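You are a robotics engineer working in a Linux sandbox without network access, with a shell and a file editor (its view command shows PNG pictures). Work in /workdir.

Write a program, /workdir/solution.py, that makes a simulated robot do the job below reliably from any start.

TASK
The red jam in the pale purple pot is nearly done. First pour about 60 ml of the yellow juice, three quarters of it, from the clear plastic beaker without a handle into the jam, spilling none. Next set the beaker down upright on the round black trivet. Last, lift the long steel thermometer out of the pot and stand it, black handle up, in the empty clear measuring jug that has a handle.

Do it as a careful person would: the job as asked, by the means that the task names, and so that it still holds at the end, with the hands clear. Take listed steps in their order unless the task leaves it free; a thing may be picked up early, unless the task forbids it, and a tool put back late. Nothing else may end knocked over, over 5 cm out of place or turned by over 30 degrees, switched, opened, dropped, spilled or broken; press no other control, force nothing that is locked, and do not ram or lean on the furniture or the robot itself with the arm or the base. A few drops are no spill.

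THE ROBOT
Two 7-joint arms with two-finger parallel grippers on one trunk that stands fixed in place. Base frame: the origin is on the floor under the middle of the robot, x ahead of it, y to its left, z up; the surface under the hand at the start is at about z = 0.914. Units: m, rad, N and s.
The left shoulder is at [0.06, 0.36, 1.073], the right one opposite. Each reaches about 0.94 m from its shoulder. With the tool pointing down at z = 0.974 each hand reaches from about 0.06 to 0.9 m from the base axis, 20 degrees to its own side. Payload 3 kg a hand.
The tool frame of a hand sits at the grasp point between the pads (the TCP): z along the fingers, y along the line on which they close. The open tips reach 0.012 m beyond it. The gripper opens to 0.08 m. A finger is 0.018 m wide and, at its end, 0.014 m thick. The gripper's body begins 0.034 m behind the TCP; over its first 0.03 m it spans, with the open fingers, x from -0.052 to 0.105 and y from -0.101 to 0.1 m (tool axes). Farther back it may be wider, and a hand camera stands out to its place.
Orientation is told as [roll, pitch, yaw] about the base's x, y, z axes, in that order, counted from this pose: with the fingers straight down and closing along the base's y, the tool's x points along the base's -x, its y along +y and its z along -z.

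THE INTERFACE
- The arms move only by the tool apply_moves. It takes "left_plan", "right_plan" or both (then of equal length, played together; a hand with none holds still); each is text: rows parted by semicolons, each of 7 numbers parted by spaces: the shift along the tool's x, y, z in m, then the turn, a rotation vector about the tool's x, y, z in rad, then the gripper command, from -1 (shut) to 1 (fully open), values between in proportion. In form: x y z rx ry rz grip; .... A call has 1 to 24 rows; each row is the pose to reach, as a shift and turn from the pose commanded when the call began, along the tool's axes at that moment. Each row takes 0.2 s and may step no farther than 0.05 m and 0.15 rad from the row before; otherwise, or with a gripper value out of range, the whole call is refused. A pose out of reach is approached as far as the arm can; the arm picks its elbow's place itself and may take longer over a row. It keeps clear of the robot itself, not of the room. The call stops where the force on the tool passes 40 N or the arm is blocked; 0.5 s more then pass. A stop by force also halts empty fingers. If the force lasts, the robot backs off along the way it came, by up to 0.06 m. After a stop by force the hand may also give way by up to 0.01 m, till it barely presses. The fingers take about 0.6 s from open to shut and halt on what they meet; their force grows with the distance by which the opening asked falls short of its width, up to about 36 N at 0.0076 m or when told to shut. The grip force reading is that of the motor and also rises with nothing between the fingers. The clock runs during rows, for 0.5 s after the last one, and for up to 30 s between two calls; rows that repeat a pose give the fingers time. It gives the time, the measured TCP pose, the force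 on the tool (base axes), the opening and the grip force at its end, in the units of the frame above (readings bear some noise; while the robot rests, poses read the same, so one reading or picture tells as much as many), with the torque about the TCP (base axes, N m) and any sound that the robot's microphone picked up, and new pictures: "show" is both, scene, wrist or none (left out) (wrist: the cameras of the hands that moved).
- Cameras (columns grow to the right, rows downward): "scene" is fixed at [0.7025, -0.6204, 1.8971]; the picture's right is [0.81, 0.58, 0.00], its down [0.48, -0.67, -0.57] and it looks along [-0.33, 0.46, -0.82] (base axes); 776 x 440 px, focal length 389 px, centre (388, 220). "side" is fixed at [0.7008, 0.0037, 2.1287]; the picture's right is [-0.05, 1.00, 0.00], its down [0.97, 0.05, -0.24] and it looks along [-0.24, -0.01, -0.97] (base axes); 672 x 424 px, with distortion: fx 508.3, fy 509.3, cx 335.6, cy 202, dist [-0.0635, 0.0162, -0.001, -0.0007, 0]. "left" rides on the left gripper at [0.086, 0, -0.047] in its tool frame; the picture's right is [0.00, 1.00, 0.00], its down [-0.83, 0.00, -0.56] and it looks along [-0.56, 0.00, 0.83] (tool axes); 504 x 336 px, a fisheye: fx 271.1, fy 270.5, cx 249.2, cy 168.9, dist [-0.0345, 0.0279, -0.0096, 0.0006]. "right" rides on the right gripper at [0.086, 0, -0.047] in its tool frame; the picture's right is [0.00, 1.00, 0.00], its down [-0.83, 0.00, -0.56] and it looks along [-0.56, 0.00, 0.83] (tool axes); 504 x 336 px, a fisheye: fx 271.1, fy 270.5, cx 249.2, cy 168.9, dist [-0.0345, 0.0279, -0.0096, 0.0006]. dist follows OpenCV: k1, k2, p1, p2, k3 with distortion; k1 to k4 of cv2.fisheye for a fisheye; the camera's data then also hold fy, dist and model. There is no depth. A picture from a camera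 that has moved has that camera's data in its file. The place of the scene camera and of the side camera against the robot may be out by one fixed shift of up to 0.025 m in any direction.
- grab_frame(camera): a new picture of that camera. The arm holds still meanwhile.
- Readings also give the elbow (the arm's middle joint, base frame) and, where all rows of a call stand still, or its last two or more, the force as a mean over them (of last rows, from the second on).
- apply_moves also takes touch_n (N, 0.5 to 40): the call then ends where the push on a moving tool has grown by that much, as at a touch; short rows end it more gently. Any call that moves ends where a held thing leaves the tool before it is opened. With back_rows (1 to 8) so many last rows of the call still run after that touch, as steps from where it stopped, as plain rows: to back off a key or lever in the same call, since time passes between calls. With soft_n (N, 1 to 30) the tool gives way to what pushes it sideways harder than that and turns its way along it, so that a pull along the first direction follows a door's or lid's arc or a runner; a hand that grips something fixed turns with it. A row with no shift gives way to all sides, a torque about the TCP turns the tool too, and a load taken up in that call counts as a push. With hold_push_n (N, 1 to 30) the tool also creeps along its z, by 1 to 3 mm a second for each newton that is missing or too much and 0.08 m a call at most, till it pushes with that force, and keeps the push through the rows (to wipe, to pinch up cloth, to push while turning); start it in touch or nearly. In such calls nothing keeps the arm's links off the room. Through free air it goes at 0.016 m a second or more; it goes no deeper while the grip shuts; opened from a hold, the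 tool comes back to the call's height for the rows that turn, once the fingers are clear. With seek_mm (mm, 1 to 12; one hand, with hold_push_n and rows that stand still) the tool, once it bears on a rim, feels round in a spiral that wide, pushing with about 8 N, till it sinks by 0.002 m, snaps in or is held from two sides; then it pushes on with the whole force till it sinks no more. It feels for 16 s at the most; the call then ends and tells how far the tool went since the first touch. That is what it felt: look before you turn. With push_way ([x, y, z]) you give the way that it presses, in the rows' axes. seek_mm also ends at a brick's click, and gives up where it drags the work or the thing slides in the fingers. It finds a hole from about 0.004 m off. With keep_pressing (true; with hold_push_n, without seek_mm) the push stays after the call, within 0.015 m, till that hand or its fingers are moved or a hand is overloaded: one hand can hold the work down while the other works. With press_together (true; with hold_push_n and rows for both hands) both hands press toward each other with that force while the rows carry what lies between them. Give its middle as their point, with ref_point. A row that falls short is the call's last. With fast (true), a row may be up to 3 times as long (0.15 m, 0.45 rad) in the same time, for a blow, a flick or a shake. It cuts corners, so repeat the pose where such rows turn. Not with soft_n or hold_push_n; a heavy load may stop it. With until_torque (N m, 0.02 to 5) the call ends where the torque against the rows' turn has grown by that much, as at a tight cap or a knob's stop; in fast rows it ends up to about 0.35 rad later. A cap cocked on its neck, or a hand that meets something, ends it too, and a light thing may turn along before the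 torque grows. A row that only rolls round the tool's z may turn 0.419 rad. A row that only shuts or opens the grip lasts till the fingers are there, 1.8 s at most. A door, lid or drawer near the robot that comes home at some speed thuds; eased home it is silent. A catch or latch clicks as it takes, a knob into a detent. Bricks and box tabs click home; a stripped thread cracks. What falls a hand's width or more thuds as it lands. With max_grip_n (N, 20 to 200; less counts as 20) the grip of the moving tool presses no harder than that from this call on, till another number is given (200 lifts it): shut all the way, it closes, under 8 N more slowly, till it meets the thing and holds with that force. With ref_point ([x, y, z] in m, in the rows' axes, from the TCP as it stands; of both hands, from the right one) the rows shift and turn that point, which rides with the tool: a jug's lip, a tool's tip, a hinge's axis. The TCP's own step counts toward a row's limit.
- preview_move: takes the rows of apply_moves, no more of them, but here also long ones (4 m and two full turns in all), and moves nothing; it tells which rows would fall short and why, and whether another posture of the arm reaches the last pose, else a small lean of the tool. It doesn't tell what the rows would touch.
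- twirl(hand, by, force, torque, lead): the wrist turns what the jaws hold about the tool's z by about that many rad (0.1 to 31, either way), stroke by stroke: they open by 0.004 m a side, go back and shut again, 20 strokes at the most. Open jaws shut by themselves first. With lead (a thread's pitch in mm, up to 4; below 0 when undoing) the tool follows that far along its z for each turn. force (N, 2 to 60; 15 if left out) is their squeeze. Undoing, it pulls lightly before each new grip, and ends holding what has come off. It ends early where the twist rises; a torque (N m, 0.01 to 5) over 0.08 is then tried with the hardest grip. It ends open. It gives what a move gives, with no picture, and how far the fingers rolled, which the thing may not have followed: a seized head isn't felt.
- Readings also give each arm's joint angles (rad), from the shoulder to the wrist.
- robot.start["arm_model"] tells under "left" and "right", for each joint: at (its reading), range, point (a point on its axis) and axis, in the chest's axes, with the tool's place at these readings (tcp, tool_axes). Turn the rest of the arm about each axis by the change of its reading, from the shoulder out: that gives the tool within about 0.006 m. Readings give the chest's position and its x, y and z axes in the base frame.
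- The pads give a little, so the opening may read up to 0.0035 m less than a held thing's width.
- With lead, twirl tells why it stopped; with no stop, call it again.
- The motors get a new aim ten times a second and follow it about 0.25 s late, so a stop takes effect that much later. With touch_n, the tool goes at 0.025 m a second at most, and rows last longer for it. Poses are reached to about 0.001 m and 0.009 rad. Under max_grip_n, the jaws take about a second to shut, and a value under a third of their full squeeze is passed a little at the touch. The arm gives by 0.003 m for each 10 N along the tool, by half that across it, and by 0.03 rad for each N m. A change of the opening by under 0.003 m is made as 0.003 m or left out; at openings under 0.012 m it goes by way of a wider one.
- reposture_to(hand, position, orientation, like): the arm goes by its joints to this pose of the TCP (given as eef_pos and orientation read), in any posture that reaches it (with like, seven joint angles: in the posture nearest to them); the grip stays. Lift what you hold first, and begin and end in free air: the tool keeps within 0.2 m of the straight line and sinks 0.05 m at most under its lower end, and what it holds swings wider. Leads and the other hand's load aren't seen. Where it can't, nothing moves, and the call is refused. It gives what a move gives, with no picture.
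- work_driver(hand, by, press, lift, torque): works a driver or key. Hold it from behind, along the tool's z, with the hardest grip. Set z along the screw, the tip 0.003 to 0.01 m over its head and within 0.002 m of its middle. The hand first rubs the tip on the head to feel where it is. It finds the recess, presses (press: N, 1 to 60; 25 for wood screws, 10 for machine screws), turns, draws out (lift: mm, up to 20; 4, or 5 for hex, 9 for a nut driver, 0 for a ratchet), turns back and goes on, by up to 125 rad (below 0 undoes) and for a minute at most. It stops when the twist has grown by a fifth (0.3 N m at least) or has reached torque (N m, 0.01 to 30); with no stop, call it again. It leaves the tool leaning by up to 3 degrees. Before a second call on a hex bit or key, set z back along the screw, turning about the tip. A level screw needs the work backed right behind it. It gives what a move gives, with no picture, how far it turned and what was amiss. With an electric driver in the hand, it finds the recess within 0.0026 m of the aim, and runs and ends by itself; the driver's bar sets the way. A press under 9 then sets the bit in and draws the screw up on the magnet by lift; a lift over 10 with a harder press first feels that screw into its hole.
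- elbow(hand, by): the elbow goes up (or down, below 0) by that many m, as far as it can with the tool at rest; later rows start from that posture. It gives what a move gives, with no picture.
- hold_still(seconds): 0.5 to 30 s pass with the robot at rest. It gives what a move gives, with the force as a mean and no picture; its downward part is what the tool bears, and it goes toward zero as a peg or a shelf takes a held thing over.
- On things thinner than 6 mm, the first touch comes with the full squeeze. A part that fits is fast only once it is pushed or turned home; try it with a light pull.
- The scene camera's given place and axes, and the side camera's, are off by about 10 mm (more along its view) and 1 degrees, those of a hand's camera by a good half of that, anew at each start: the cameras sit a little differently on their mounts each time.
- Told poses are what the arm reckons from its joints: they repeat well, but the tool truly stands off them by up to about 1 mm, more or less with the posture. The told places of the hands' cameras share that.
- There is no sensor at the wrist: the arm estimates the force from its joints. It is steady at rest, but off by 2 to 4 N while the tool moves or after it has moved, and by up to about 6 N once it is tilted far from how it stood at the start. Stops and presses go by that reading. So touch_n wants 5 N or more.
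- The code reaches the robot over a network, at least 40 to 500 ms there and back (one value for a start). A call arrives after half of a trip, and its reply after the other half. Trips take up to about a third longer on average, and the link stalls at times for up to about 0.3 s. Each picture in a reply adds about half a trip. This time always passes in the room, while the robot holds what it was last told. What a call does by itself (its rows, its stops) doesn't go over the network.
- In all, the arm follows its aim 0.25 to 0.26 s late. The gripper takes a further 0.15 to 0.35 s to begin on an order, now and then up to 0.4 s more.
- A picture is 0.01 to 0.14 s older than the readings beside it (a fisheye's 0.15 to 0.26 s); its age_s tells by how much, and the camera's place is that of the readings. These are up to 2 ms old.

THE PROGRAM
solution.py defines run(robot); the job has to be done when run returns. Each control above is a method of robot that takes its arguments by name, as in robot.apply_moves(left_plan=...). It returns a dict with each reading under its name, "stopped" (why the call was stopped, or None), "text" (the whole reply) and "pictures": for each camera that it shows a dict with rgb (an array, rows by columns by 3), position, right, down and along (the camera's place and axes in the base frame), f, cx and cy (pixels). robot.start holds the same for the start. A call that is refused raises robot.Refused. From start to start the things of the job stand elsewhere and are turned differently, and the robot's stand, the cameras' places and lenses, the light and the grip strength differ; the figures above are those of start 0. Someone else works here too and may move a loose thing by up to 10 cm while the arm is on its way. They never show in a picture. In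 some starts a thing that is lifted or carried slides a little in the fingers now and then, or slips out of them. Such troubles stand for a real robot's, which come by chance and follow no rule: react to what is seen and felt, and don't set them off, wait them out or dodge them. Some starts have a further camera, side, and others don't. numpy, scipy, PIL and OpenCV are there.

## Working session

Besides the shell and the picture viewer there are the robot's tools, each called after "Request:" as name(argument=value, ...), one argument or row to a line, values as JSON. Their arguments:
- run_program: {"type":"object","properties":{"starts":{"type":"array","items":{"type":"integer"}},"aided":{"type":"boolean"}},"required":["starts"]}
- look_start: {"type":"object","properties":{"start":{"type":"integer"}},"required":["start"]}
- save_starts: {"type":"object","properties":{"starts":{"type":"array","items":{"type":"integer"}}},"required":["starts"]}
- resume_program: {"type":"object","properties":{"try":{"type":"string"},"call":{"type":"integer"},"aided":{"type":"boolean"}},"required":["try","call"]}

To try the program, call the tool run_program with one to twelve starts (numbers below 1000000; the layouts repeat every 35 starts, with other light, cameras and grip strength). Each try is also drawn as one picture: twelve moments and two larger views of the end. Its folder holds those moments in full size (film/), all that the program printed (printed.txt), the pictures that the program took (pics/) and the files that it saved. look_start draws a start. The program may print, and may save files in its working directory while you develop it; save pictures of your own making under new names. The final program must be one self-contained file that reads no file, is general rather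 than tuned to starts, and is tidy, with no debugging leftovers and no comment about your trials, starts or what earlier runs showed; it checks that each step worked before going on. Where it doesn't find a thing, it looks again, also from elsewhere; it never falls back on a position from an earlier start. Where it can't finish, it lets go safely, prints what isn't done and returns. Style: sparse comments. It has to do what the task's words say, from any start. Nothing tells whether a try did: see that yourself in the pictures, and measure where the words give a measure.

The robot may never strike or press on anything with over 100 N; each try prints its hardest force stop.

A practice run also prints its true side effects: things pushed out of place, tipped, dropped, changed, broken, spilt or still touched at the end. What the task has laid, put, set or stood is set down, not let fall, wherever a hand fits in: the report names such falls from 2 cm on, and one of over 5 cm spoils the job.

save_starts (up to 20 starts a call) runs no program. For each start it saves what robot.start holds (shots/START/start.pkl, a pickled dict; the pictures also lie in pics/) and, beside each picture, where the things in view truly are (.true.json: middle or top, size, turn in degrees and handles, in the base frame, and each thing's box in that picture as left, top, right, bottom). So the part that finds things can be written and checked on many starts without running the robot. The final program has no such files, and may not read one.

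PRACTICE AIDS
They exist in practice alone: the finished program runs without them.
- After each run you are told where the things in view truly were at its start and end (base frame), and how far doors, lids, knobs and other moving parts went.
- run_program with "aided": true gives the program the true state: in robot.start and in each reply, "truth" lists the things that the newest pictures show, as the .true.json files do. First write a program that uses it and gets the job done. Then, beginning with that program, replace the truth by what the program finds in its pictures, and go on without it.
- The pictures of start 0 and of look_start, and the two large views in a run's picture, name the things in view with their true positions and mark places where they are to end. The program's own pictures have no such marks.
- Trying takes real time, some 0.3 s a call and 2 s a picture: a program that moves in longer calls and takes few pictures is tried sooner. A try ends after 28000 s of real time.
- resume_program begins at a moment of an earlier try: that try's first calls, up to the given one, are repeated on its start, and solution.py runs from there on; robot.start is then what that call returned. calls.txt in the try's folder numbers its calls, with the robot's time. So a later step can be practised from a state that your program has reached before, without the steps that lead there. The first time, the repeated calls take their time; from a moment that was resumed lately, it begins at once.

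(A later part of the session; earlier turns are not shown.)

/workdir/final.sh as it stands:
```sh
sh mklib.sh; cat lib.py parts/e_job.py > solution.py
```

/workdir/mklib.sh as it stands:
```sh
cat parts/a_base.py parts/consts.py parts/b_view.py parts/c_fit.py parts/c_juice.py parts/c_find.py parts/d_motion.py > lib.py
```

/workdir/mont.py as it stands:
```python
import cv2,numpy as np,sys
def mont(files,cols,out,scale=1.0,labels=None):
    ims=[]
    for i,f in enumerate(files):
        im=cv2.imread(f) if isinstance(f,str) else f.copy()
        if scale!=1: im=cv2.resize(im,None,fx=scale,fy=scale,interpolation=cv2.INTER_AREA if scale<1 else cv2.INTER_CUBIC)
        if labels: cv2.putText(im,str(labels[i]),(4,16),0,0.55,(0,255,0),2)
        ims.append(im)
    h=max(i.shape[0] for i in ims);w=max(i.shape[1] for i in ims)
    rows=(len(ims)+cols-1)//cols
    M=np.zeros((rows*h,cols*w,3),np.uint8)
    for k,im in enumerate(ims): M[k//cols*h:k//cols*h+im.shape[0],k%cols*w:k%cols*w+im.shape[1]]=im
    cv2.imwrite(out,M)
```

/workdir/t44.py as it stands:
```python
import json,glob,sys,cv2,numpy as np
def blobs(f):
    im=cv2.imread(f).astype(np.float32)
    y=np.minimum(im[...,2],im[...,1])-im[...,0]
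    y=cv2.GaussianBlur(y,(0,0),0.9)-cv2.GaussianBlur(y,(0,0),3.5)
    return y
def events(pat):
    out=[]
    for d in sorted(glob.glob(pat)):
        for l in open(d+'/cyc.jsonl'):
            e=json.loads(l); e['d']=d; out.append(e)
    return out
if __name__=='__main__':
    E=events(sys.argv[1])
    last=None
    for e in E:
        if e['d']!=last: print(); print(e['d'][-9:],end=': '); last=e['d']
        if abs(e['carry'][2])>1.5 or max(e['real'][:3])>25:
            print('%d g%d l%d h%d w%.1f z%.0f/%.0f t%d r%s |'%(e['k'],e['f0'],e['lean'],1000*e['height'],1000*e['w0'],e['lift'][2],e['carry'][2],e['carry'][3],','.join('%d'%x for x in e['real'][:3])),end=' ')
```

```bash
cd /workdir && cp v/final_3.py solution.py && sh final.sh && cmp solution.py v/final_3.py && wc solution.py && python3 t44.py 'runs/050_*'
```

```text
 1345  8177 64273 solution.py

50_start0: 3 g27 l25 h70 w3.0 z5/5 t0 r9,13,5 | 8 g28 l25 h70 w2.7 z4/3 t1 r10,8,5 | 9 g35 l25 h70 w2.7 z8/8 t1 r8,23,8 | 11 g21 l25 h70 w3.0 z10/10 t0 r11,6,7 | 13 g36 l4 h70 w2.7 z3/3 t0 r11,14,12 | 17 g36 l4 h70 w3.0 z4/3 t0 r9,18,12 | 20 g36 l25 h70 w3.0 z2/2 t1 r16,16,8 | 22 g36 l4 h70 w3.0 z3/2 t0 r12,14,8 | 27 g36 l4 h70 w3.0 z2/2 t0 r10,11,6 | 28 g21 l25 h70 w3.0 z12/12 t0 r7,6,7 | 34 g21 l25 h70 w3.0 z16/16 t0 r8,5,5 | 
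_start120: 4 g21 l25 h70 w3.1 z5/5 t1 r13,16,5 | 8 g22 l25 h70 w3.1 z7/7 t0 r15,19,7 | 10 g21 l25 h70 w2.9 z9/10 t0 r7,7,6 | 14 g22 l25 h70 w3.1 z6/7 t1 r15,13,8 | 16 g22 l25 h70 w3.1 z22/22 t1 r25,22,8 | 25 g22 l25 h70 w2.9 z4/4 t1 r12,13,7 | 26 g22 l25 h70 w2.9 z10/10 t1 r14,7,6 | 28 g22 l4 h70 w3.1 z12/12 t1 r7,7,7 | 30 g22 l4 h70 w3.1 z-1/4 t0 r5,4,5 | 
_start140: 0 g26 l25 h70 w2.9 z10/10 t0 r11,6,6 | 3 g16 l4 h70 w2.9 z-0/5 t0 r5,5,5 | 4 g16 l25 h70 w2.9 z-0/4 t0 r4,5,4 | 5 g27 l4 h70 w2.9 z5/4 t0 r7,10,5 | 16 g16 l4 h70 w2.9 z-0/6 t0 r7,6,6 | 19 g26 l25 h70 w2.9 z0/4 t1 r7,13,6 | 23 g16 l4 h70 w3.0 z5/4 t0 r13,7,6 | 24 g16 l4 h70 w3.0 z-1/4 t0 r6,14,14 | 27 g27 l25 h70 w3.2 z7/7 t1 r19,11,8 | 32 g27 l25 h70 w2.9 z3/3 t1 r7,14,6 | 34 g16 l25 h70 w3.0 z-0/6 t0 r6,6,6 | 
_start149: 1 g16 l4 h70 w3.0 z0/4 t0 r5,4,4 | 3 g16 l4 h70 w3.0 z-0/5 t0 r4,4,4 | 11 g16 l4 h70 w3.0 z-0/3 t0 r5,6,6 | 21 g16 l4 h70 w3.0 z13/13 t0 r38,6,5 | 23 g27 l25 h70 w3.0 z0/5 t1 r6,15,20 | 24 g26 l25 h70 w3.0 z-1/7 t0 r6,18,10 | 25 g16 l25 h70 w3.0 z-0/5 t0 r7,7,7 | 28 g27 l25 h70 w3.0 z5/5 t1 r16,11,6 | 29 g27 l4 h70 w3.0 z9/9 t1 r13,13,6 | 31 g16 l25 h70 w3.0 z3/9 t0 r10,7,6 | 33 g27 l4 h70 w3.0 z4/4 t1 r17,16,7 | 34 g26 l4 h70 w3.0 z4/4 t1 r6,12,5 | 35 g16 l4 h70 w3.0 z-0/4 t0 r5,4,4 | 
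_start174: 4 g36 l25 h70 w2.9 z2/2 t1 r13,9,5 | 5 g21 l25 h70 w2.9 z3/3 t1 r11,13,5 | 6 g36 l4 h70 w3.1 z4/4 t1 r9,14,7 | 15 g22 l25 h70 w2.9 z-1/-2 t0 r8,7,7 | 17 g21 l4 h70 w2.9 z4/3 t1 r9,7,8 | 18 g35 l25 h70 w2.9 z-0/-2 t0 r12,12,11 | 22 g36 l4 h70 w2.9 z-1/-2 t0 r5,6,6 | 23 g22 l25 h70 w2.9 z-0/4 t1 r7,18,17 | 25 g27 l25 h70 w2.9 z2/2 t0 r14,17,7 | 28 g30 l25 h70 w2.9 z2/2 t1 r13,15,6 | 30 g28 l4 h70 w2.9 z3/3 t1 r11,15,7 | 
start2005: 1 g20 l25 h70 w2.9 z6/6 t1 r7,17,7 | 10 g21 l4 h70 w2.9 z6/5 t1 r11,13,6 | 11 g20 l25 h70 w3.1 z-0/8 t0 r7,24,17 | 14 g21 l25 h70 w2.9 z-1/6 t0 r10,21,16 | 16 g21 l4 h70 w2.9 z4/4 t1 r18,26,8 | 17 g21 l25 h70 w2.9 z-1/-2 t0 r8,7,8 | 21 g21 l4 h70 w3.1 z17/17 t0 r9,7,7 | 31 g21 l4 h70 w2.9 z5/5 t1 r9,10,8 | 33 g20 l25 h70 w2.9 z-0/8 t0 r5,14,6 | 
start2015: 1 g33 l4 h70 w2.8 z-0/10 t0 r4,13,15 | 3 g33 l25 h70 w2.8 z8/8 t1 r6,6,5 | 5 g33 l25 h70 w2.8 z-0/8 t1 r5,19,13 | 9 g34 l25 h70 w2.8 z-0/3 t0 r4,18,14 | 12 g33 l4 h70 w2.8 z5/5 t0 r19,15,8 | 13 g33 l4 h70 w2.8 z18/18 t0 r13,8,7 | 18 g34 l4 h70 w2.8 z-0/3 t1 r8,19,14 | 24 g33 l4 h70 w2.8 z4/4 t0 r16,16,7 | 33 g33 l25 h70 w2.8 z-0/2 t1 r5,5,11 | 34 g20 l4 h70 w2.8 z-1/6 t2 r4,10,6 | 
start2064: 6 g44 l4 h70 w2.8 z6/5 t1 r9,9,5 | 9 g19 l4 h70 w3.0 z2/2 t0 r10,8,4 | 16 g44 l4 h70 w2.9 z4/4 t0 r14,13,7 | 20 g44 l4 h70 w2.8 z2/2 t1 r10,22,8 | 27 g21 l25 h70 w2.9 z-1/2 t1 r6,17,19 | 31 g43 l25 h70 w2.9 z2/2 t1 r9,9,6 | 32 g44 l4 h70 w3.0 z9/8 t0 r8,5,5 | 
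start2067: 3 g16 l4 h70 w3.0 z-1/6 t0 r4,4,5 | 4 g27 l25 h70 w3.0 z12/12 t0 r6,5,6 | 6 g16 l25 h70 w3.0 z-0/6 t0 r4,12,14 | 7 g27 l4 h70 w3.0 z-0/3 t0 r5,10,10 | 9 g26 l4 h70 w3.0 z11/11 t0 r4,4,4 | 10 g27 l4 h70 w3.0 z5/5 t0 r10,8,8 | 23 g16 l4 h70 w3.0 z-0/3 t0 r6,6,5 | 25 g16 l25 h70 w3.0 z-0/6 t0 r6,8,22 | 29 g26 l25 h70 w3.0 z3/3 t0 r11,20,6 | 33 g27 l4 h70 w3.0 z11/11 t1 r6,5,5 | 
start2068: 0 g28 l4 h70 w2.9 z2/2 t1 r12,15,7 | 1 g17 l4 h70 w3.1 z11/11 t0 r22,5,5 | 3 g28 l25 h70 w2.9 z7/6 t1 r9,11,5 | 4 g29 l4 h70 w2.9 z-0/5 t0 r5,4,5 | 5 g17 l25 h70 w3.1 z4/12 t0 r5,13,12 | 9 g29 l4 h70 w2.9 z14/14 t0 r8,16,12 | 11 g29 l25 h70 w3.1 z10/11 t1 r10,7,5 | 12 g28 l25 h70 w2.9 z12/26 t1 r18,50,11 | 23 g29 l25 h70 w2.9 z-1/5 t1 r9,27,19 | 24 g17 l4 h70 w3.1 z-1/6 t0 r6,8,7 | 26 g29 l25 h70 w3.1 z-1/7 t0 r10,7,7 | 27 g17 l4 h70 w3.1 z-1/4 t0 r6,6,6 | 30 g29 l25 h70 w2.9 z8/8 t1 r14,8,6 | 31 g28 l25 h70 w3.1 z10/10 t1 r6,6,6 | 33 g17 l25 h70 w3.1 z10/28 t1 r12,29,8 | 
```

```bash
cd /workdir && cat parts/e_job.py
```

```text
def pinched(sign):
    """The beaker's pose in the tool frame when the fingers pinch its wall; its x points to them."""
    slant = turn([0, np.arctan(BEAKER_FLARE), 0])
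    R = slant @ np.array([[0.0, sign, 0.0], [sign, 0.0, 0.0], [0.0, 0.0, -1.0]])
    return inverse((np.array([PINCH_RADIUS, 0, PINCH_HEIGHT]), R))


def flat_place(felt):
    """Where the beaker's faceted wall is flat, from the openings felt at some places round it."""
    places = np.linspace(-PINCH_RANGE, PINCH_RANGE, 113)
    misfits = [(BEAKER_WALL + BEAKER_RIDGE * np.abs(np.sin(BEAKER_FACETS * (at - places) / 2)) - width) ** 2
               for at, width in felt]
    return places[np.argmin((1 + np.arange(len(felt))) @ misfits)]


def tipped(lip, way, lean):
    """The beaker's pose when it leans that way with its lip at, or while nothing flows above, the given point."""
    axes = turn(UP * (way + np.pi)) @ turn([0, -lean, 0])
    lift = BEAKER_HEIGHT * max(np.cos(lean + 6 * DEG) - np.cos(72 * DEG), 0)
    return lip + UP * lift - axes @ [-beaker_radius(BEAKER_HEIGHT), 0, BEAKER_HEIGHT], axes


def from_above(height, distance):
    return lambda place: [[view_pose(place + UP * height, distance, yaw, 86)] for yaw in range(-150, 151, 30)]


ASIDE = (0.42, 0.46, 1.31, -75, 50)
BEAKER_BALLS = np.array([(*p, 0.009) for h in (0.008, 0.094) for p in ring(UP * h, beaker_radius(h) - 0.004, 8)]
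                        + [(0, 0, h, 0.038) for h in (0.038, 0.064)])
THERMOMETER_BALLS = np.array([(a, 0.004, h, 0.014) for a in (-0.016, 0.016) for h in np.linspace(-0.152, 0.06, 9)])


class Job:
    def __init__(self, robot):
        room = self.room = Room()
        self.left, self.right = Arm(robot, "left", room), Arm(robot, "right", room)
        self.left.other, self.right.other = self.right, self.left
        self.pot = Round(room, "pot", POT_CIRCLES, POT_REACH, POT_HEIGHT, 0.22)
        self.beaker = Round(room, "beaker", beaker_circles(JUICE_ML), 0.045, BEAKER_HEIGHT, 0.2)
        self.trivet = Round(room, "trivet", TRIVET_CIRCLES, TRIVET_RADIUS, TRIVET_HEIGHT, 0.25)
        self.jug = Round(room, "jug", JUG_CIRCLES, JUG_REACH, JUG_HEIGHT, 0.33)
        self.thermometer, self.spatula, self.grasp = None, None, None
        self.juice, self.start = JUICE_ML, None

    def look_from(self, arm, x, y, z, yaw, dip):
        arm.travel([[(np.array([x, arm.sign * y, z]), view_pose(np.zeros(3), 0, arm.sign * yaw, dip)[1])]])
        return arm.look()

    def survey(self):
        room, views = self.room, {"left": [], "right": []}
        room.level = TOP + 0.336
        for arm in (self.left, self.right):
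            arm.go(np.array([min(arm.p[0], 0.45), arm.p[1], 1.34]))
        outer = [(0.42, 0.48, 1.31, 0, 76), ASIDE]
        inner = [(0.45, 0.14, 1.33, 0, 72), (0.42, 0.2, 1.33, 60, 62)]
        for arm, stops in ((self.left, outer[::-1]), (self.right, inner + outer), (self.left, inner)):
            views[arm.side] += [self.look_from(arm, *stop) for stop in stops]
        for arm in (self.left, self.right):
            arm.fix = find_mount(views[arm.side])
        views = views["left"] + views["right"]
        room.edge = find_edge(views)
        for thing in (self.pot, self.beaker, self.trivet, self.jug):
            thing.put(thing.search(views)[0])
        if not self.note_pot(views):
            self.find_pot()
        room.level = TOP

    def note_pot(self, views):
        """Finds the pot and what stands in it."""
        if not self.pot.find(views, self.pot.place, LAST_ROW):
            return False
        way, score = find_spatula(views, self.pot.place)
        if self.spatula is None or score > 0.35:
            self.spatula = way
        self.room.rods["spatula"] = (*(self.pot.place + SPATULA[[2, -1]] @ turn(UP * self.spatula).T), 0.02)
        pose, score = find_clipped(views, self.pot.place)
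        if score > 1:
            self.note_thermometer(pose)
        return score > 1

    def note_thermometer(self, pose):
        self.thermometer = middle, F = pose
        self.room.rods["thermometer"] = (middle - 0.06 * F[:, 2], middle + 0.145 * F[:, 2], 0.036)

    def note_beaker(self, place):
        self.beaker.level = TOP + TRIVET_HEIGHT * (apart(place, self.trivet.place) < TRIVET_RADIUS)
        self.beaker.circles = beaker_circles(self.juice)
        self.beaker.put(at_height(place, self.beaker.level))

    def find_pot(self):
        arm = self.right
        for yaws in ((0, 60), (-60, 120), (30, -30)):
            views = []
            for yaw in yaws:
                arm.travel([[view_pose(self.pot.place + UP * 0.12, d, yaw + off, dip)]
                            for d in (0.42, 0.48) for off in (0, -20, 20) for dip in (60, 75)])
                views.append(arm.look())
            if self.note_pot(views) or self.pot.find(views) and self.note_pot(views):
                self.look_from(arm, *ASIDE)
                return
        raise Trouble("the pot with the thermometer wasn't found")

    def sight(self, arm, thing, poses, lowest=FINGER_ROW, **travel):
        """Goes to one of poses(place) and finds the thing from there; follows it if it stands elsewhere."""
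        guess = thing.place
        others = list(ring(guess, 0.1, 4)) + [np.array([self.room.edge + x, arm.sign * y, thing.level])
                                              for x in (0.12, 0.25) for y in (0.2, 0.4, 0.58)]
        for _ in range(14):
            try:
                i = arm.travel(poses(guess), **travel)
                views = [arm.look()]
            except NoWay:
                views = []
            if views and (thing.find(views, guess, lowest) or thing.find(views, None, lowest)):
                if apart(thing.place, guess) < 0.012:
                    return i
                guess = thing.place
            elif others:
                guess = others.pop(0)
            else:
                break
        raise Trouble("the %s wasn't found" % thing.name)

    def pinch(self, way):
        """The hand's pose for pinching the beaker's wall on that side."""
        return chained((self.beaker.place, turn(UP * way)), inverse(pinched(self.left.sign)))

    def seat_pinch(self, way):
        """Shuts the fingers on the wall, trying along it till the pads lie flat: from a ridge the beaker could snap aside."""
        arm, felt, off = self.left, [], 0.0
        arm.jaws(0)
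        while BEAKER_WALL + 0.0003 + 0.0001 * max(len(felt) - 4, 0) < arm.width < 0.009 and len(felt) < 9:
            felt.append((off, arm.width))
            off = flat_place(felt)
            arm.jaws(0.02)
            arm.go(*self.pinch(way + off), step=0.005, spin=0.07)
            arm.jaws(0)
        return 0.001 < arm.width < 0.009

    def take_beaker(self):
        arm, beaker, ways = self.left, self.beaker, np.arange(0, 360, 15) * DEG
        for _ in range(5):
            arm.jaws(PINCH_GAP)
            self.sight(arm, beaker, from_above(0.03, 0.25))
            self.note_beaker(beaker.place)
            options = []
            for way in ways:
                p, R = self.pinch(way)
                beside = [self.pinch(way - PINCH_RANGE), self.pinch(way + PINCH_RANGE)]
                options.append([(p - 0.06 * R[:, 2], R), (p, R), *beside, (p + UP * 0.06, R)])
            i = arm.travel(options, 0.3 * np.maximum(np.cos(ways), 0), near=("beaker",))
            if not beaker.stays([arm.look()], 0.006):
                continue
            if arm.go(*options[i][1], step=0.005, touch_n=8) and beaker.stays([arm.look()], 0.008):
                if self.seat_pinch(ways[i]):
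                    arm.hold(pinched(arm.sign), BEAKER_BALLS)
                    del self.room.drums["beaker"]
                    # The pinched wall hangs plumb, so that a slide along it doesn't kick the juice sideways.
                    plumb = arm.p, turn(np.cross(UP, arm.R[:, 2])) @ arm.R
                    arm.follow([raised((arm.p, arm.R), 0.006), raised(plumb, 0.025), raised(plumb, 0.06)], 0.012)
                    return
                arm.jaws(PINCH_GAP)
            arm.go(arm.p - 0.06 * arm.R[:, 2], step=0.015)
        raise Trouble("the beaker couldn't be grasped")

    def read_juice(self, doubt):
        """Measures the juice in the held beaker, and notes how the beaker lies in the fingers."""
        arm, readings = self.left, []
        for _ in range(3):
            ml, held, share = gauge(arm.look(1.0), (arm.at, arm.axes), pinched(arm.sign), self.juice, doubt)
            if share > 0.4:
                readings.append(ml)
                arm.hold(held, BEAKER_BALLS)
                if share > 0.5 and abs(ml - self.juice) < 4:
                    break
        if readings:
            self.juice = np.median(readings)

    def tip(self, spout, lean, spin=0.06):
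        arm = self.left
        leans = np.linspace(np.arccos((arm.R @ arm.held[1])[2, 2]), lean, 7)[1:]
        if not arm.follow([arm.carrying(*tipped(*spout, a)) for a in leans], spin=spin):
            raise Trouble("the beaker couldn't be tipped")

    def over_pot(self):
        """Brings the beaker over the jam, as upright as the arm's reach allows, and leans it, not yet pouring.
        Gives the point for its lip with the way it leans, and the lean at which it came."""
        arm, pot = self.left, self.pot
        plans = [(shift + UP * h, way, lean) for way in np.arange(0, 360, 15) * DEG for lean in CARRY_LEANS
                 for shift in [np.zeros(3), *ring(np.zeros(3), 0.035, 6)] for h in (0.06, 0.085, 0.12)]
        for _ in range(4):
            towards = bearing(arm.chain.point[0] - pot.place)
            spatula = np.linspace(0.025, 0.12, 10)[:, None] * heading(self.spatula)
            costs = [4 * p[2] + 4 * np.hypot(*p[:2]) + 0.1 * (1 - np.cos(way - towards)) + 1.5 * lean ** 2
                     + 15 * max(0.045 - apart(p + 0.02 * heading(way), spatula.T).min(), 0) for p, way, lean in plans]
            rim = pot.place + UP * POT_HEIGHT
            options = [[arm.carrying(*tipped(rim + p, way, a)) for a in (lean, READ_LEAN, 65 * DEG, 85 * DEG)]
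                       for p, way, lean in plans]
            p, way, lean = plans[arm.travel(options, costs, keep=120)]
            spout = rim + p, way
            self.tip(spout, READ_LEAN)
            views = [arm.look(), arm.other.look()]
            if pot.stays(views, 0.012):
                return spout, lean
            self.tip(spout, lean)
            if not self.note_pot(views):
                arm.travel(self.uprights(self.beaker.place, 0.05))
                self.find_pot()
        raise Trouble("the pot doesn't stay in its place")

    def measure_out(self, spout):
        """Tips the beaker to the lean at which a quarter of the juice stays, reads the rest and corrects it."""
        self.read_juice(20)
        self.start = self.start or self.juice
        keep, bias, spare = self.start * (1 - POUR_SHARE), 0.0, 0.5
        for _ in range(5):
            if self.juice < keep + 5:
                break
            first, last = tip_angle(self.juice) + bias - 7 * DEG, tip_angle(keep + spare) + bias
            self.tip(spout, first)
            for lean in np.linspace(first, last, int((last - first) / (3 * DEG)) + 2)[1:]:
                self.tip(spout, lean, 0.025)
            self.juice = keep + spare
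            self.left.rest(1.5)
            self.tip(spout, 52 * DEG)
            self.read_juice(20)
            bias, spare = np.clip(last - tip_angle(self.juice), -5 * DEG, 5 * DEG), 2
        if abs(self.juice - keep) > 10:
            print("The amount isn't right: %.0f ml were poured." % (self.start - self.juice))

    def pour(self):
        if not self.left.held:
            self.take_beaker()
        spout, lean = self.over_pot()
        try:
            self.measure_out(spout)
        finally:
            if self.left.held:
                self.tip(spout, lean)

    def lower(self, arm, pose, over, under):
        """Lowers the held thing till it bears on something; tells whether it did so within that much of the pose."""
        arm.go(*raised(pose, over), step=0.01, touch_n=8)
        for push in (5, 7):
            if arm.go(*raised(pose, -under), step=0.002, touch_n=push):
                return False
            if arm.at[2] - pose[0][2] < 0.005:
                break
        return arm.at[2] - pose[0][2] < over

    def uprights(self, place, height):
        poses = [self.left.carrying(place + UP * height, turn(UP * way)) for way in np.arange(0, 360, 20) * DEG]
        return [[raised(pose, 0.07), raised(pose, 0.012)] for pose in poses]

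    def leave_beaker(self, place):
        arm = self.left
        arm.release(PINCH_GAP)
        arm.go(arm.p - 0.07 * arm.R[:, 2], step=0.015)
        self.note_beaker(place)

    def set_beaker_down(self):
        arm, beaker, trivet = self.left, self.beaker, self.trivet
        for _ in range(4):
            if not arm.held:
                self.take_beaker()
            i = self.sight(arm, trivet, lambda p: self.uprights(p, TRIVET_HEIGHT), LAST_ROW, near=("trivet",))
            self.read_juice(1)
            above, near = self.uprights(trivet.place, TRIVET_HEIGHT)[i]
            if not self.lower(arm, raised(near, -0.012), 0.025, 0.02):
                arm.go(*above, step=0.015)
                continue
            self.leave_beaker(trivet.place)
            self.sight(arm, beaker, from_above(0.03, 0.25))
            if trivet.find([arm.look()], trivet.place) and apart(beaker.place, trivet.place) < 0.04:
                self.park(arm)
                return
        raise Trouble("the beaker doesn't stand on the trivet")

    def inspect_thermometer(self):
        """Looks at the thermometer on the rim from two sides and fits its handle."""
        arm, views = self.right, []
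        middle, F = self.thermometer
        angles = [(yaw, dip) for yaw in range(-120, 121, 15) for dip in (30, 45, 60)]
        for side in (-30, 30):
            costs = [abs(wrap(2 * ((yaw - side) * DEG - bearing(F[:, 1])))) + 0.01 * abs(dip - 40) for yaw, dip in angles]
            arm.travel([[view_pose(middle + 0.1 * F[:, 2], 0.24, *angle)] for angle in angles], costs, keep=30)
            views.append(arm.look())
        if not self.note_pot(views):
            self.find_pot()
            return False
        # After a slip the clip may hold it higher than before.
        fits = [fit_handle(views, raised(self.thermometer, h)) for h in ((0, 0.012, 0.024, 0.036) if self.grasp else (0,))]
        pose, shares = max(fits, key=lambda fit: sum(fit[1]))
        self.note_thermometer(pose)
        return min(shares) > 0.3 and max(shares) > 0.5

    def take_thermometer(self):
        arm = self.right
        slants = [(slant * DEG, way) for slant in (50, 60, 70, 80, 90) for way in (1, -1)]
        for _ in range(5):
            arm.jaws(0.08)
            if not self.inspect_thermometer():
                continue
            middle, F = self.thermometer
            _, out, up = F.T
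            options = []
            for slant, way in slants:
                x, z = up * np.sin(slant) + way * out * np.cos(slant), way * out * np.sin(slant) - up * np.cos(slant)
                p, R = middle + GRIP_HEIGHT * up - 0.002 * z, np.stack([x, np.cross(z, x), z], 1)
                options.append([(p - 0.06 * z, R), (p, R), (p + 0.055 * up, R),
                                (at_height(p - 0.09 * out, TOP + 0.431), turn(np.cross(up, UP)) @ R)])
            costs = [0.23 * abs(slant - 60 * DEG) + 0.1 * (way < 0) for slant, way in slants]
            before, grasp, drawn, lifted = options[arm.travel(options, costs, near=("thermometer",))]
            pose, shares = fit_handle([arm.look()], self.thermometer)
            if shares[0] < 0.3 or np.linalg.norm(pose[0] - middle + GRIP_HEIGHT * (pose[1][:, 2] - up)) > 0.007:
                continue
            if arm.go(*grasp, step=0.005, touch_n=7):
                arm.jaws(0)
                if 0.03 < arm.width < 0.046:
                    self.grasp = grasp, drawn, lifted
                    self.feel_thermometer()
                    if arm.go(*drawn, step=0.008):
                        out_of_pot = arm.go(*lifted)
                        del self.room.rods["thermometer"]
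                        if not out_of_pot:
                            raise Trouble("the thermometer doesn't come out of the pot")
                        return
                    arm.go(*grasp, step=0.004, touch_n=10)
                arm.release(0.08)
            arm.go(*before, step=0.01)
        raise Trouble("the thermometer couldn't be grasped")

    def clip_back(self):
        arm, (grasp, drawn, lifted) = self.right, self.grasp
        arm.travel([[lifted]])
        arm.go(*drawn, touch_n=10)
        arm.go(*grasp, step=0.003, touch_n=15)
        arm.release(0.08)
        arm.go(arm.p - 0.06 * arm.R[:, 2], step=0.01)
        self.note_thermometer(self.thermometer)

    def feel_thermometer(self):
        """Notes how the thermometer hangs in the hand: its loop tapers, so the opening tells how far it has slid."""
        middle, F = chained(inverse(self.grasp[0]), self.thermometer)
        slid = np.interp(self.right.width, [0.0354, 0.0362, 0.0385, 0.0407], [0.018, 0.011, 0, -0.012])
        self.right.hold((middle + slid * F[:, 2], F), THERMOMETER_BALLS)

    def hanging(self, foot, yaw, lean):
        """The hand's pose with the thermometer's foot there, its face towards yaw and its handle leaning that way."""
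        axes = turn(UP * (yaw + np.pi / 2)) @ turn([lean, 0, 0])
        return self.right.carrying(foot + FOOT_DEPTH * axes[:, 2], axes)

    def facing_jug(self, place):
        """Poses from which the camera sees the jug past the held thermometer, which hangs as straight as that allows."""
        F, options = self.right.held[1], []
        lean = np.clip(np.arccos(-F[2, 2]) - 62 * DEG, 0, 15 * DEG) * np.sign(F[2, 1])
        for yaw in np.arange(0, 360, 15) * DEG:
            for height in (0.41, 0.46):
                R = self.hanging(place, yaw, -lean)[1]
                ray = R @ CAMERA_AXES @ [0, -0.15, 1]
                options.append([(place + UP * 0.07 + ray * height / ray[2] - R @ CAMERA_AT, R)])
        return options

    def stand_in_jug(self, shift):
        """Lowers the thermometer into the jug, `shift` beside its middle, leans it on the rim and lets go."""
        arm, yaws, options = self.right, np.arange(0, 360, 15) * DEG, []
        self.feel_thermometer()
        for yaw in yaws:
            poses = [self.hanging(self.jug.place + UP * (JUG_FLOOR + height) + (shift + ahead) * heading(yaw), yaw, lean * DEG)
                     for height, ahead, lean in ((JUG_HEIGHT + 0.04, 0, 0), (0.1, 0, 0), (0.035, 0.028, 7.3))]
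            # The open fingers go a little lower before they draw back, to pass under the tie on the loop.
            p, R = raised(poses[-1], -0.047)
            back = -0.06 * unit(R[:, 2] * [1, 1, 0])
            options.append(poses + [(p, R), (p + back, R), (p + 2 * back + UP * 0.04, R)])
        above, inside, leaning, low, *away = options[arm.travel(options, 0.15 * np.abs(np.cos(yaws)), near=("jug",), empty=3)]
        entered = arm.go(*inside, step=0.005, touch_n=7) and arm.go(*leaning, step=0.015)
        if entered and self.lower(arm, raised(leaning, -0.035), 0.03, 0.045):
            arm.release(0.05)
            if arm.p[2] > low[0][2]:
                arm.go(*low, step=0.005)
            arm.jaws(0.08)
            arm.follow(away, 0.01)
            self.room.rods["standing"] = (at_height(low[0], TOP + 0.12), low[0] + UP * 0.04, 0.05)
            return True
        arm.follow([inside, above] if arm.p[2] < inside[0][2] else [above], 0.015)
        return False

    def in_jug(self):
        """Checks that the black handle stands over the jug."""
        arm, jug = self.right, self.jug
        for yaw in (None, 0, -60, 60):
            if yaw is not None:
                arm.travel([[view_pose(jug.place + UP * 0.26, 0.26, yaw + off, dip)]
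                            for off in (0, -20, 20) for dip in (35, 50)])
            pose, shares = find_leaning([arm.look()], jug.place)
            if shares[0] > 0.4:
                self.note_thermometer(pose)
                return True
        return False

    def stand_thermometer(self):
        arm, jug = self.right, self.jug
        if arm.held:
            self.clip_back()
        elif "standing" in self.room.rods and self.in_jug():
            return self.park(arm)
        self.sight(arm, jug, from_above(0.07, 0.3))
        self.take_thermometer()
        for shift in (0, 0, 0.025, -0.025):
            self.sight(arm, jug, self.facing_jug, 200)
            if self.stand_in_jug(shift):
                if not self.in_jug():
                    raise Trouble("the thermometer isn't seen standing in the jug")
                return self.park(arm)
        raise Trouble("the thermometer couldn't be lowered into the jug")

    def park(self, arm):
        places = [np.array([0.36, 0.5, 1.33]) if arm is self.left else at_height(arm.p - 0.05 * arm.R[:, 2], 1.35)]
        places += [np.array([0.33, arm.sign * y, 1.36]) for y in (0.2, 0.35)]
        arm.travel([[(p, DOWN if k or arm is self.left else arm.R)] for k, p in enumerate(places)], [0, 1, 1])
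        if arm is self.left:
            arm.raise_elbow()

    def attempt(self, step):
        """Does the step, beginning it anew if it goes wrong."""
        for _ in range(2):
            try:
                return step()
            except Slipped as slip:
                slip.arm.go(slip.arm.p + UP * 0.05, step=0.015)
                if slip.arm is self.left:
                    self.note_beaker(slip.place)
            except (Trouble, ValueError) as trouble:
                print("Trying again: %s." % trouble)
                for arm in (self.left, self.right):
                    arm.raise_elbow()
                    arm.variety += 0.2
        return step()

    def put_back(self):
        """Sets down what the hands still hold: the beaker where it stood or on the trivet, the thermometer on the pot's rim."""
        arm, places = self.left, [self.beaker.place, self.trivet.place + UP * TRIVET_HEIGHT]
        if arm.held:
            options = [option for place in places for option in self.uprights(place, 0)]
            i = arm.travel(options, near=("trivet",))
            self.lower(arm, raised(options[i][1], -0.012), 0.04, 0.02)
            self.leave_beaker(places[2 * i // len(options)])
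            self.park(arm)
        if self.right.held:
            self.clip_back()


def run(robot):
    job = Job(robot)
    steps = [("finding the things", job.survey), ("pouring the juice", job.pour),
             ("setting the beaker on the trivet", job.set_beaker_down),
             ("standing the thermometer in the jug", job.stand_thermometer)]
    for k, (_, step) in enumerate(steps):
        try:
            job.attempt(step)
        except (Trouble, ValueError) as trouble:
            print("Not done: %s (%s)." % (", ".join(name for name, _ in steps[k:]), trouble))
            try:
                job.attempt(job.put_back)
            except Trouble as trouble:
                print("What the hand holds couldn't be set down (%s)." % trouble)
            return
    print("Done; about %.0f of %.0f ml of juice were poured." % (job.start - job.juice, job.start))
```

```bash
cd /workdir; cat parts/hook_lift5.py
```

```text
# ---- dev: lift trials ----
import json, time
CYCLES, SEED = 36, 2
def run(robot):
    global PINCH_HEIGHT, PINCH_RADIUS
    job = Job(robot)
    job.survey()
    arm, beaker = job.left, job.beaker
    rng = np.random.default_rng([SEED, int(abs(robot.start["left_eef_pos"][0]) * 1e5), int(abs(robot.start["right_eef_pos"][1]) * 1e5)])
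    log, shots = open("cyc.jsonl", "w"), [0]
    def truth(name=None):
        r = robot.grab_frame(camera="left")
        if name:
            cv2.imwrite(name, r["pictures"]["left"]["rgb"][:, :, ::-1])
        return [x for x in r["truth"] if x["name"] == "measuring beaker"][0]
    def shut(grip):
        arm.grip = -1.0
        arm.read(robot.apply_moves(**arm.rows([(arm.p, arm.R)]), max_grip_n=grip))
    def inhand(height):
        global PINCH_HEIGHT, PINCH_RADIUS
        PINCH_HEIGHT, PINCH_RADIUS = height, 0.0393 + BEAKER_FLARE * (height - 0.077)
        return pinched(1)
    held, ways = inhand(0.077), np.arange(0, 360, 15) * DEG
    arm.jaws(PINCH_GAP)
    grasps = [chained((beaker.place, turn(UP * way)), inverse(held)) for way in ways]
    options = [[(p - 0.06 * R[:, 2], R), (p, R), (p + UP * 0.06, R)] for p, R in grasps]
    i = arm.travel(options, 0.3 * np.maximum(np.cos(ways), 0), near=("beaker",)); way = ways[i]
    arm.go(*options[i][1], step=.01)
    arm.jaws(0.02)
    arm.check_load = lambda: None
    for k in range(CYCLES + 1):
        t = truth("s%02d.png" % k)
        if t["tilt"] > 20: print("fell"); break
        if k == CYCLES: break
        grip, lean, height = int(rng.choice([20, 28, 200])), float(rng.choice([4.86, 25])), 0.0705
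        held = inhand(height)
        place = at_height(t["centre"], TOP)
        def grasp(a, held=held): return chained((place, turn(UP * (way + a * DEG))), inverse(held))
        ph = np.degrees(bearing(grasp(0)[1][:, 1])) - t["yaw"]
        a0 = np.degrees(wrap(np.radians(14 * (12.86 - ph)))) / 14
        for n, a in enumerate((a0, a0 + 1.5, a0 - 1.5, a0)):
            if n: arm.jaws(.02)
            arm.go(*grasp(a), step=.008); shut(grip)
            if arm.width < .0032: break
        e = dict(k=k, grip=grip, lean=lean, height=height, w0=arm.width, f0=arm.reply["left_finger_force"], real=[], stops=[], n=n, F=arm.reply['left_wrist_force'])
        base, R0 = arm.p.copy(), arm.R.copy(); arm.held = held
        R1 = arm.carrying(place, turn(UP * (way + a * DEG)) @ turn([0, -lean * DEG, 0]))[1]
        def timed(poses, **kw):
            t0 = time.time()
            if not arm.follow(poses, **kw):
                e["stops"].append(str(arm.reply["stopped"])[:60]); arm.follow(poses[-1:], **kw)
            e["real"].append(round(time.time() - t0, 1))
        def slid():
            t = truth()
            return np.round(1000 * (arm.axes.T @ (t["centre"] - arm.at) - held[0] - held[1] @ [0, 0, .051]), 1).tolist() + [t["tilt"], arm.width]
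        timed([(base + UP * .006, R0), (base + UP * (.025 if lean < 10 else .05), R1), (base + UP * .06, R1)], step=.012)
        e["lift"] = slid()
        timed([(base + [-.05, .05, .2], R1)]); timed([(base + UP * .06, R0)])
        e["carry"] = slid()
        if abs(e["carry"][2]) > 35: print("slipped out"); log.write(json.dumps(e) + "\n"); break
        arm.go(base + UP * (e["carry"][2] / 1000 + 0.003), step=.012)
        t0 = time.time()
        arm.go(base + UP * (e["carry"][2] / 1000 - 0.0005), step=.002)
        e["w1"] = arm.width
        arm.held = None
        arm.jaws(0.006); arm.jaws(.02)
        e["real"].append(round(time.time() - t0, 1))
        arm.go(*grasp(a, inhand(0.077)), step=.008)
        log.write(json.dumps(e) + "\n"); log.flush()
```

```bash
cd /workdir && cat t45.py; python3 t45.py runs/050_start174 runs/050_start2015 runs/050_start120 runs/050_start2005
```

```text
import sys,cv2,numpy as np
from t44 import events
from mont import mont
ims=[];lab=[]
for pat in sys.argv[1:]:
    first=True
    for e in events(pat):
        if abs(e['carry'][2])>1.5 and abs(e['carry'][2])<40:
            for k,l in ([(e['k'],e['d'][-4:]+' before')] if first else [])+[(e['k']+1,'%d g%d l%d h%d z%.0f/%.0f'%(e['k'],e['f0'],e['lean'],1000*e['height'],e['lift'][2],e['carry'][2]))]:
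                ims.append(cv2.imread(e['d']+'/s%02d.png'%k)[30:336,0:330]);lab.append(l)
            first=False
mont(ims,5,'v/m.png',1.0,lab)
```

View /workdir/v/m.png

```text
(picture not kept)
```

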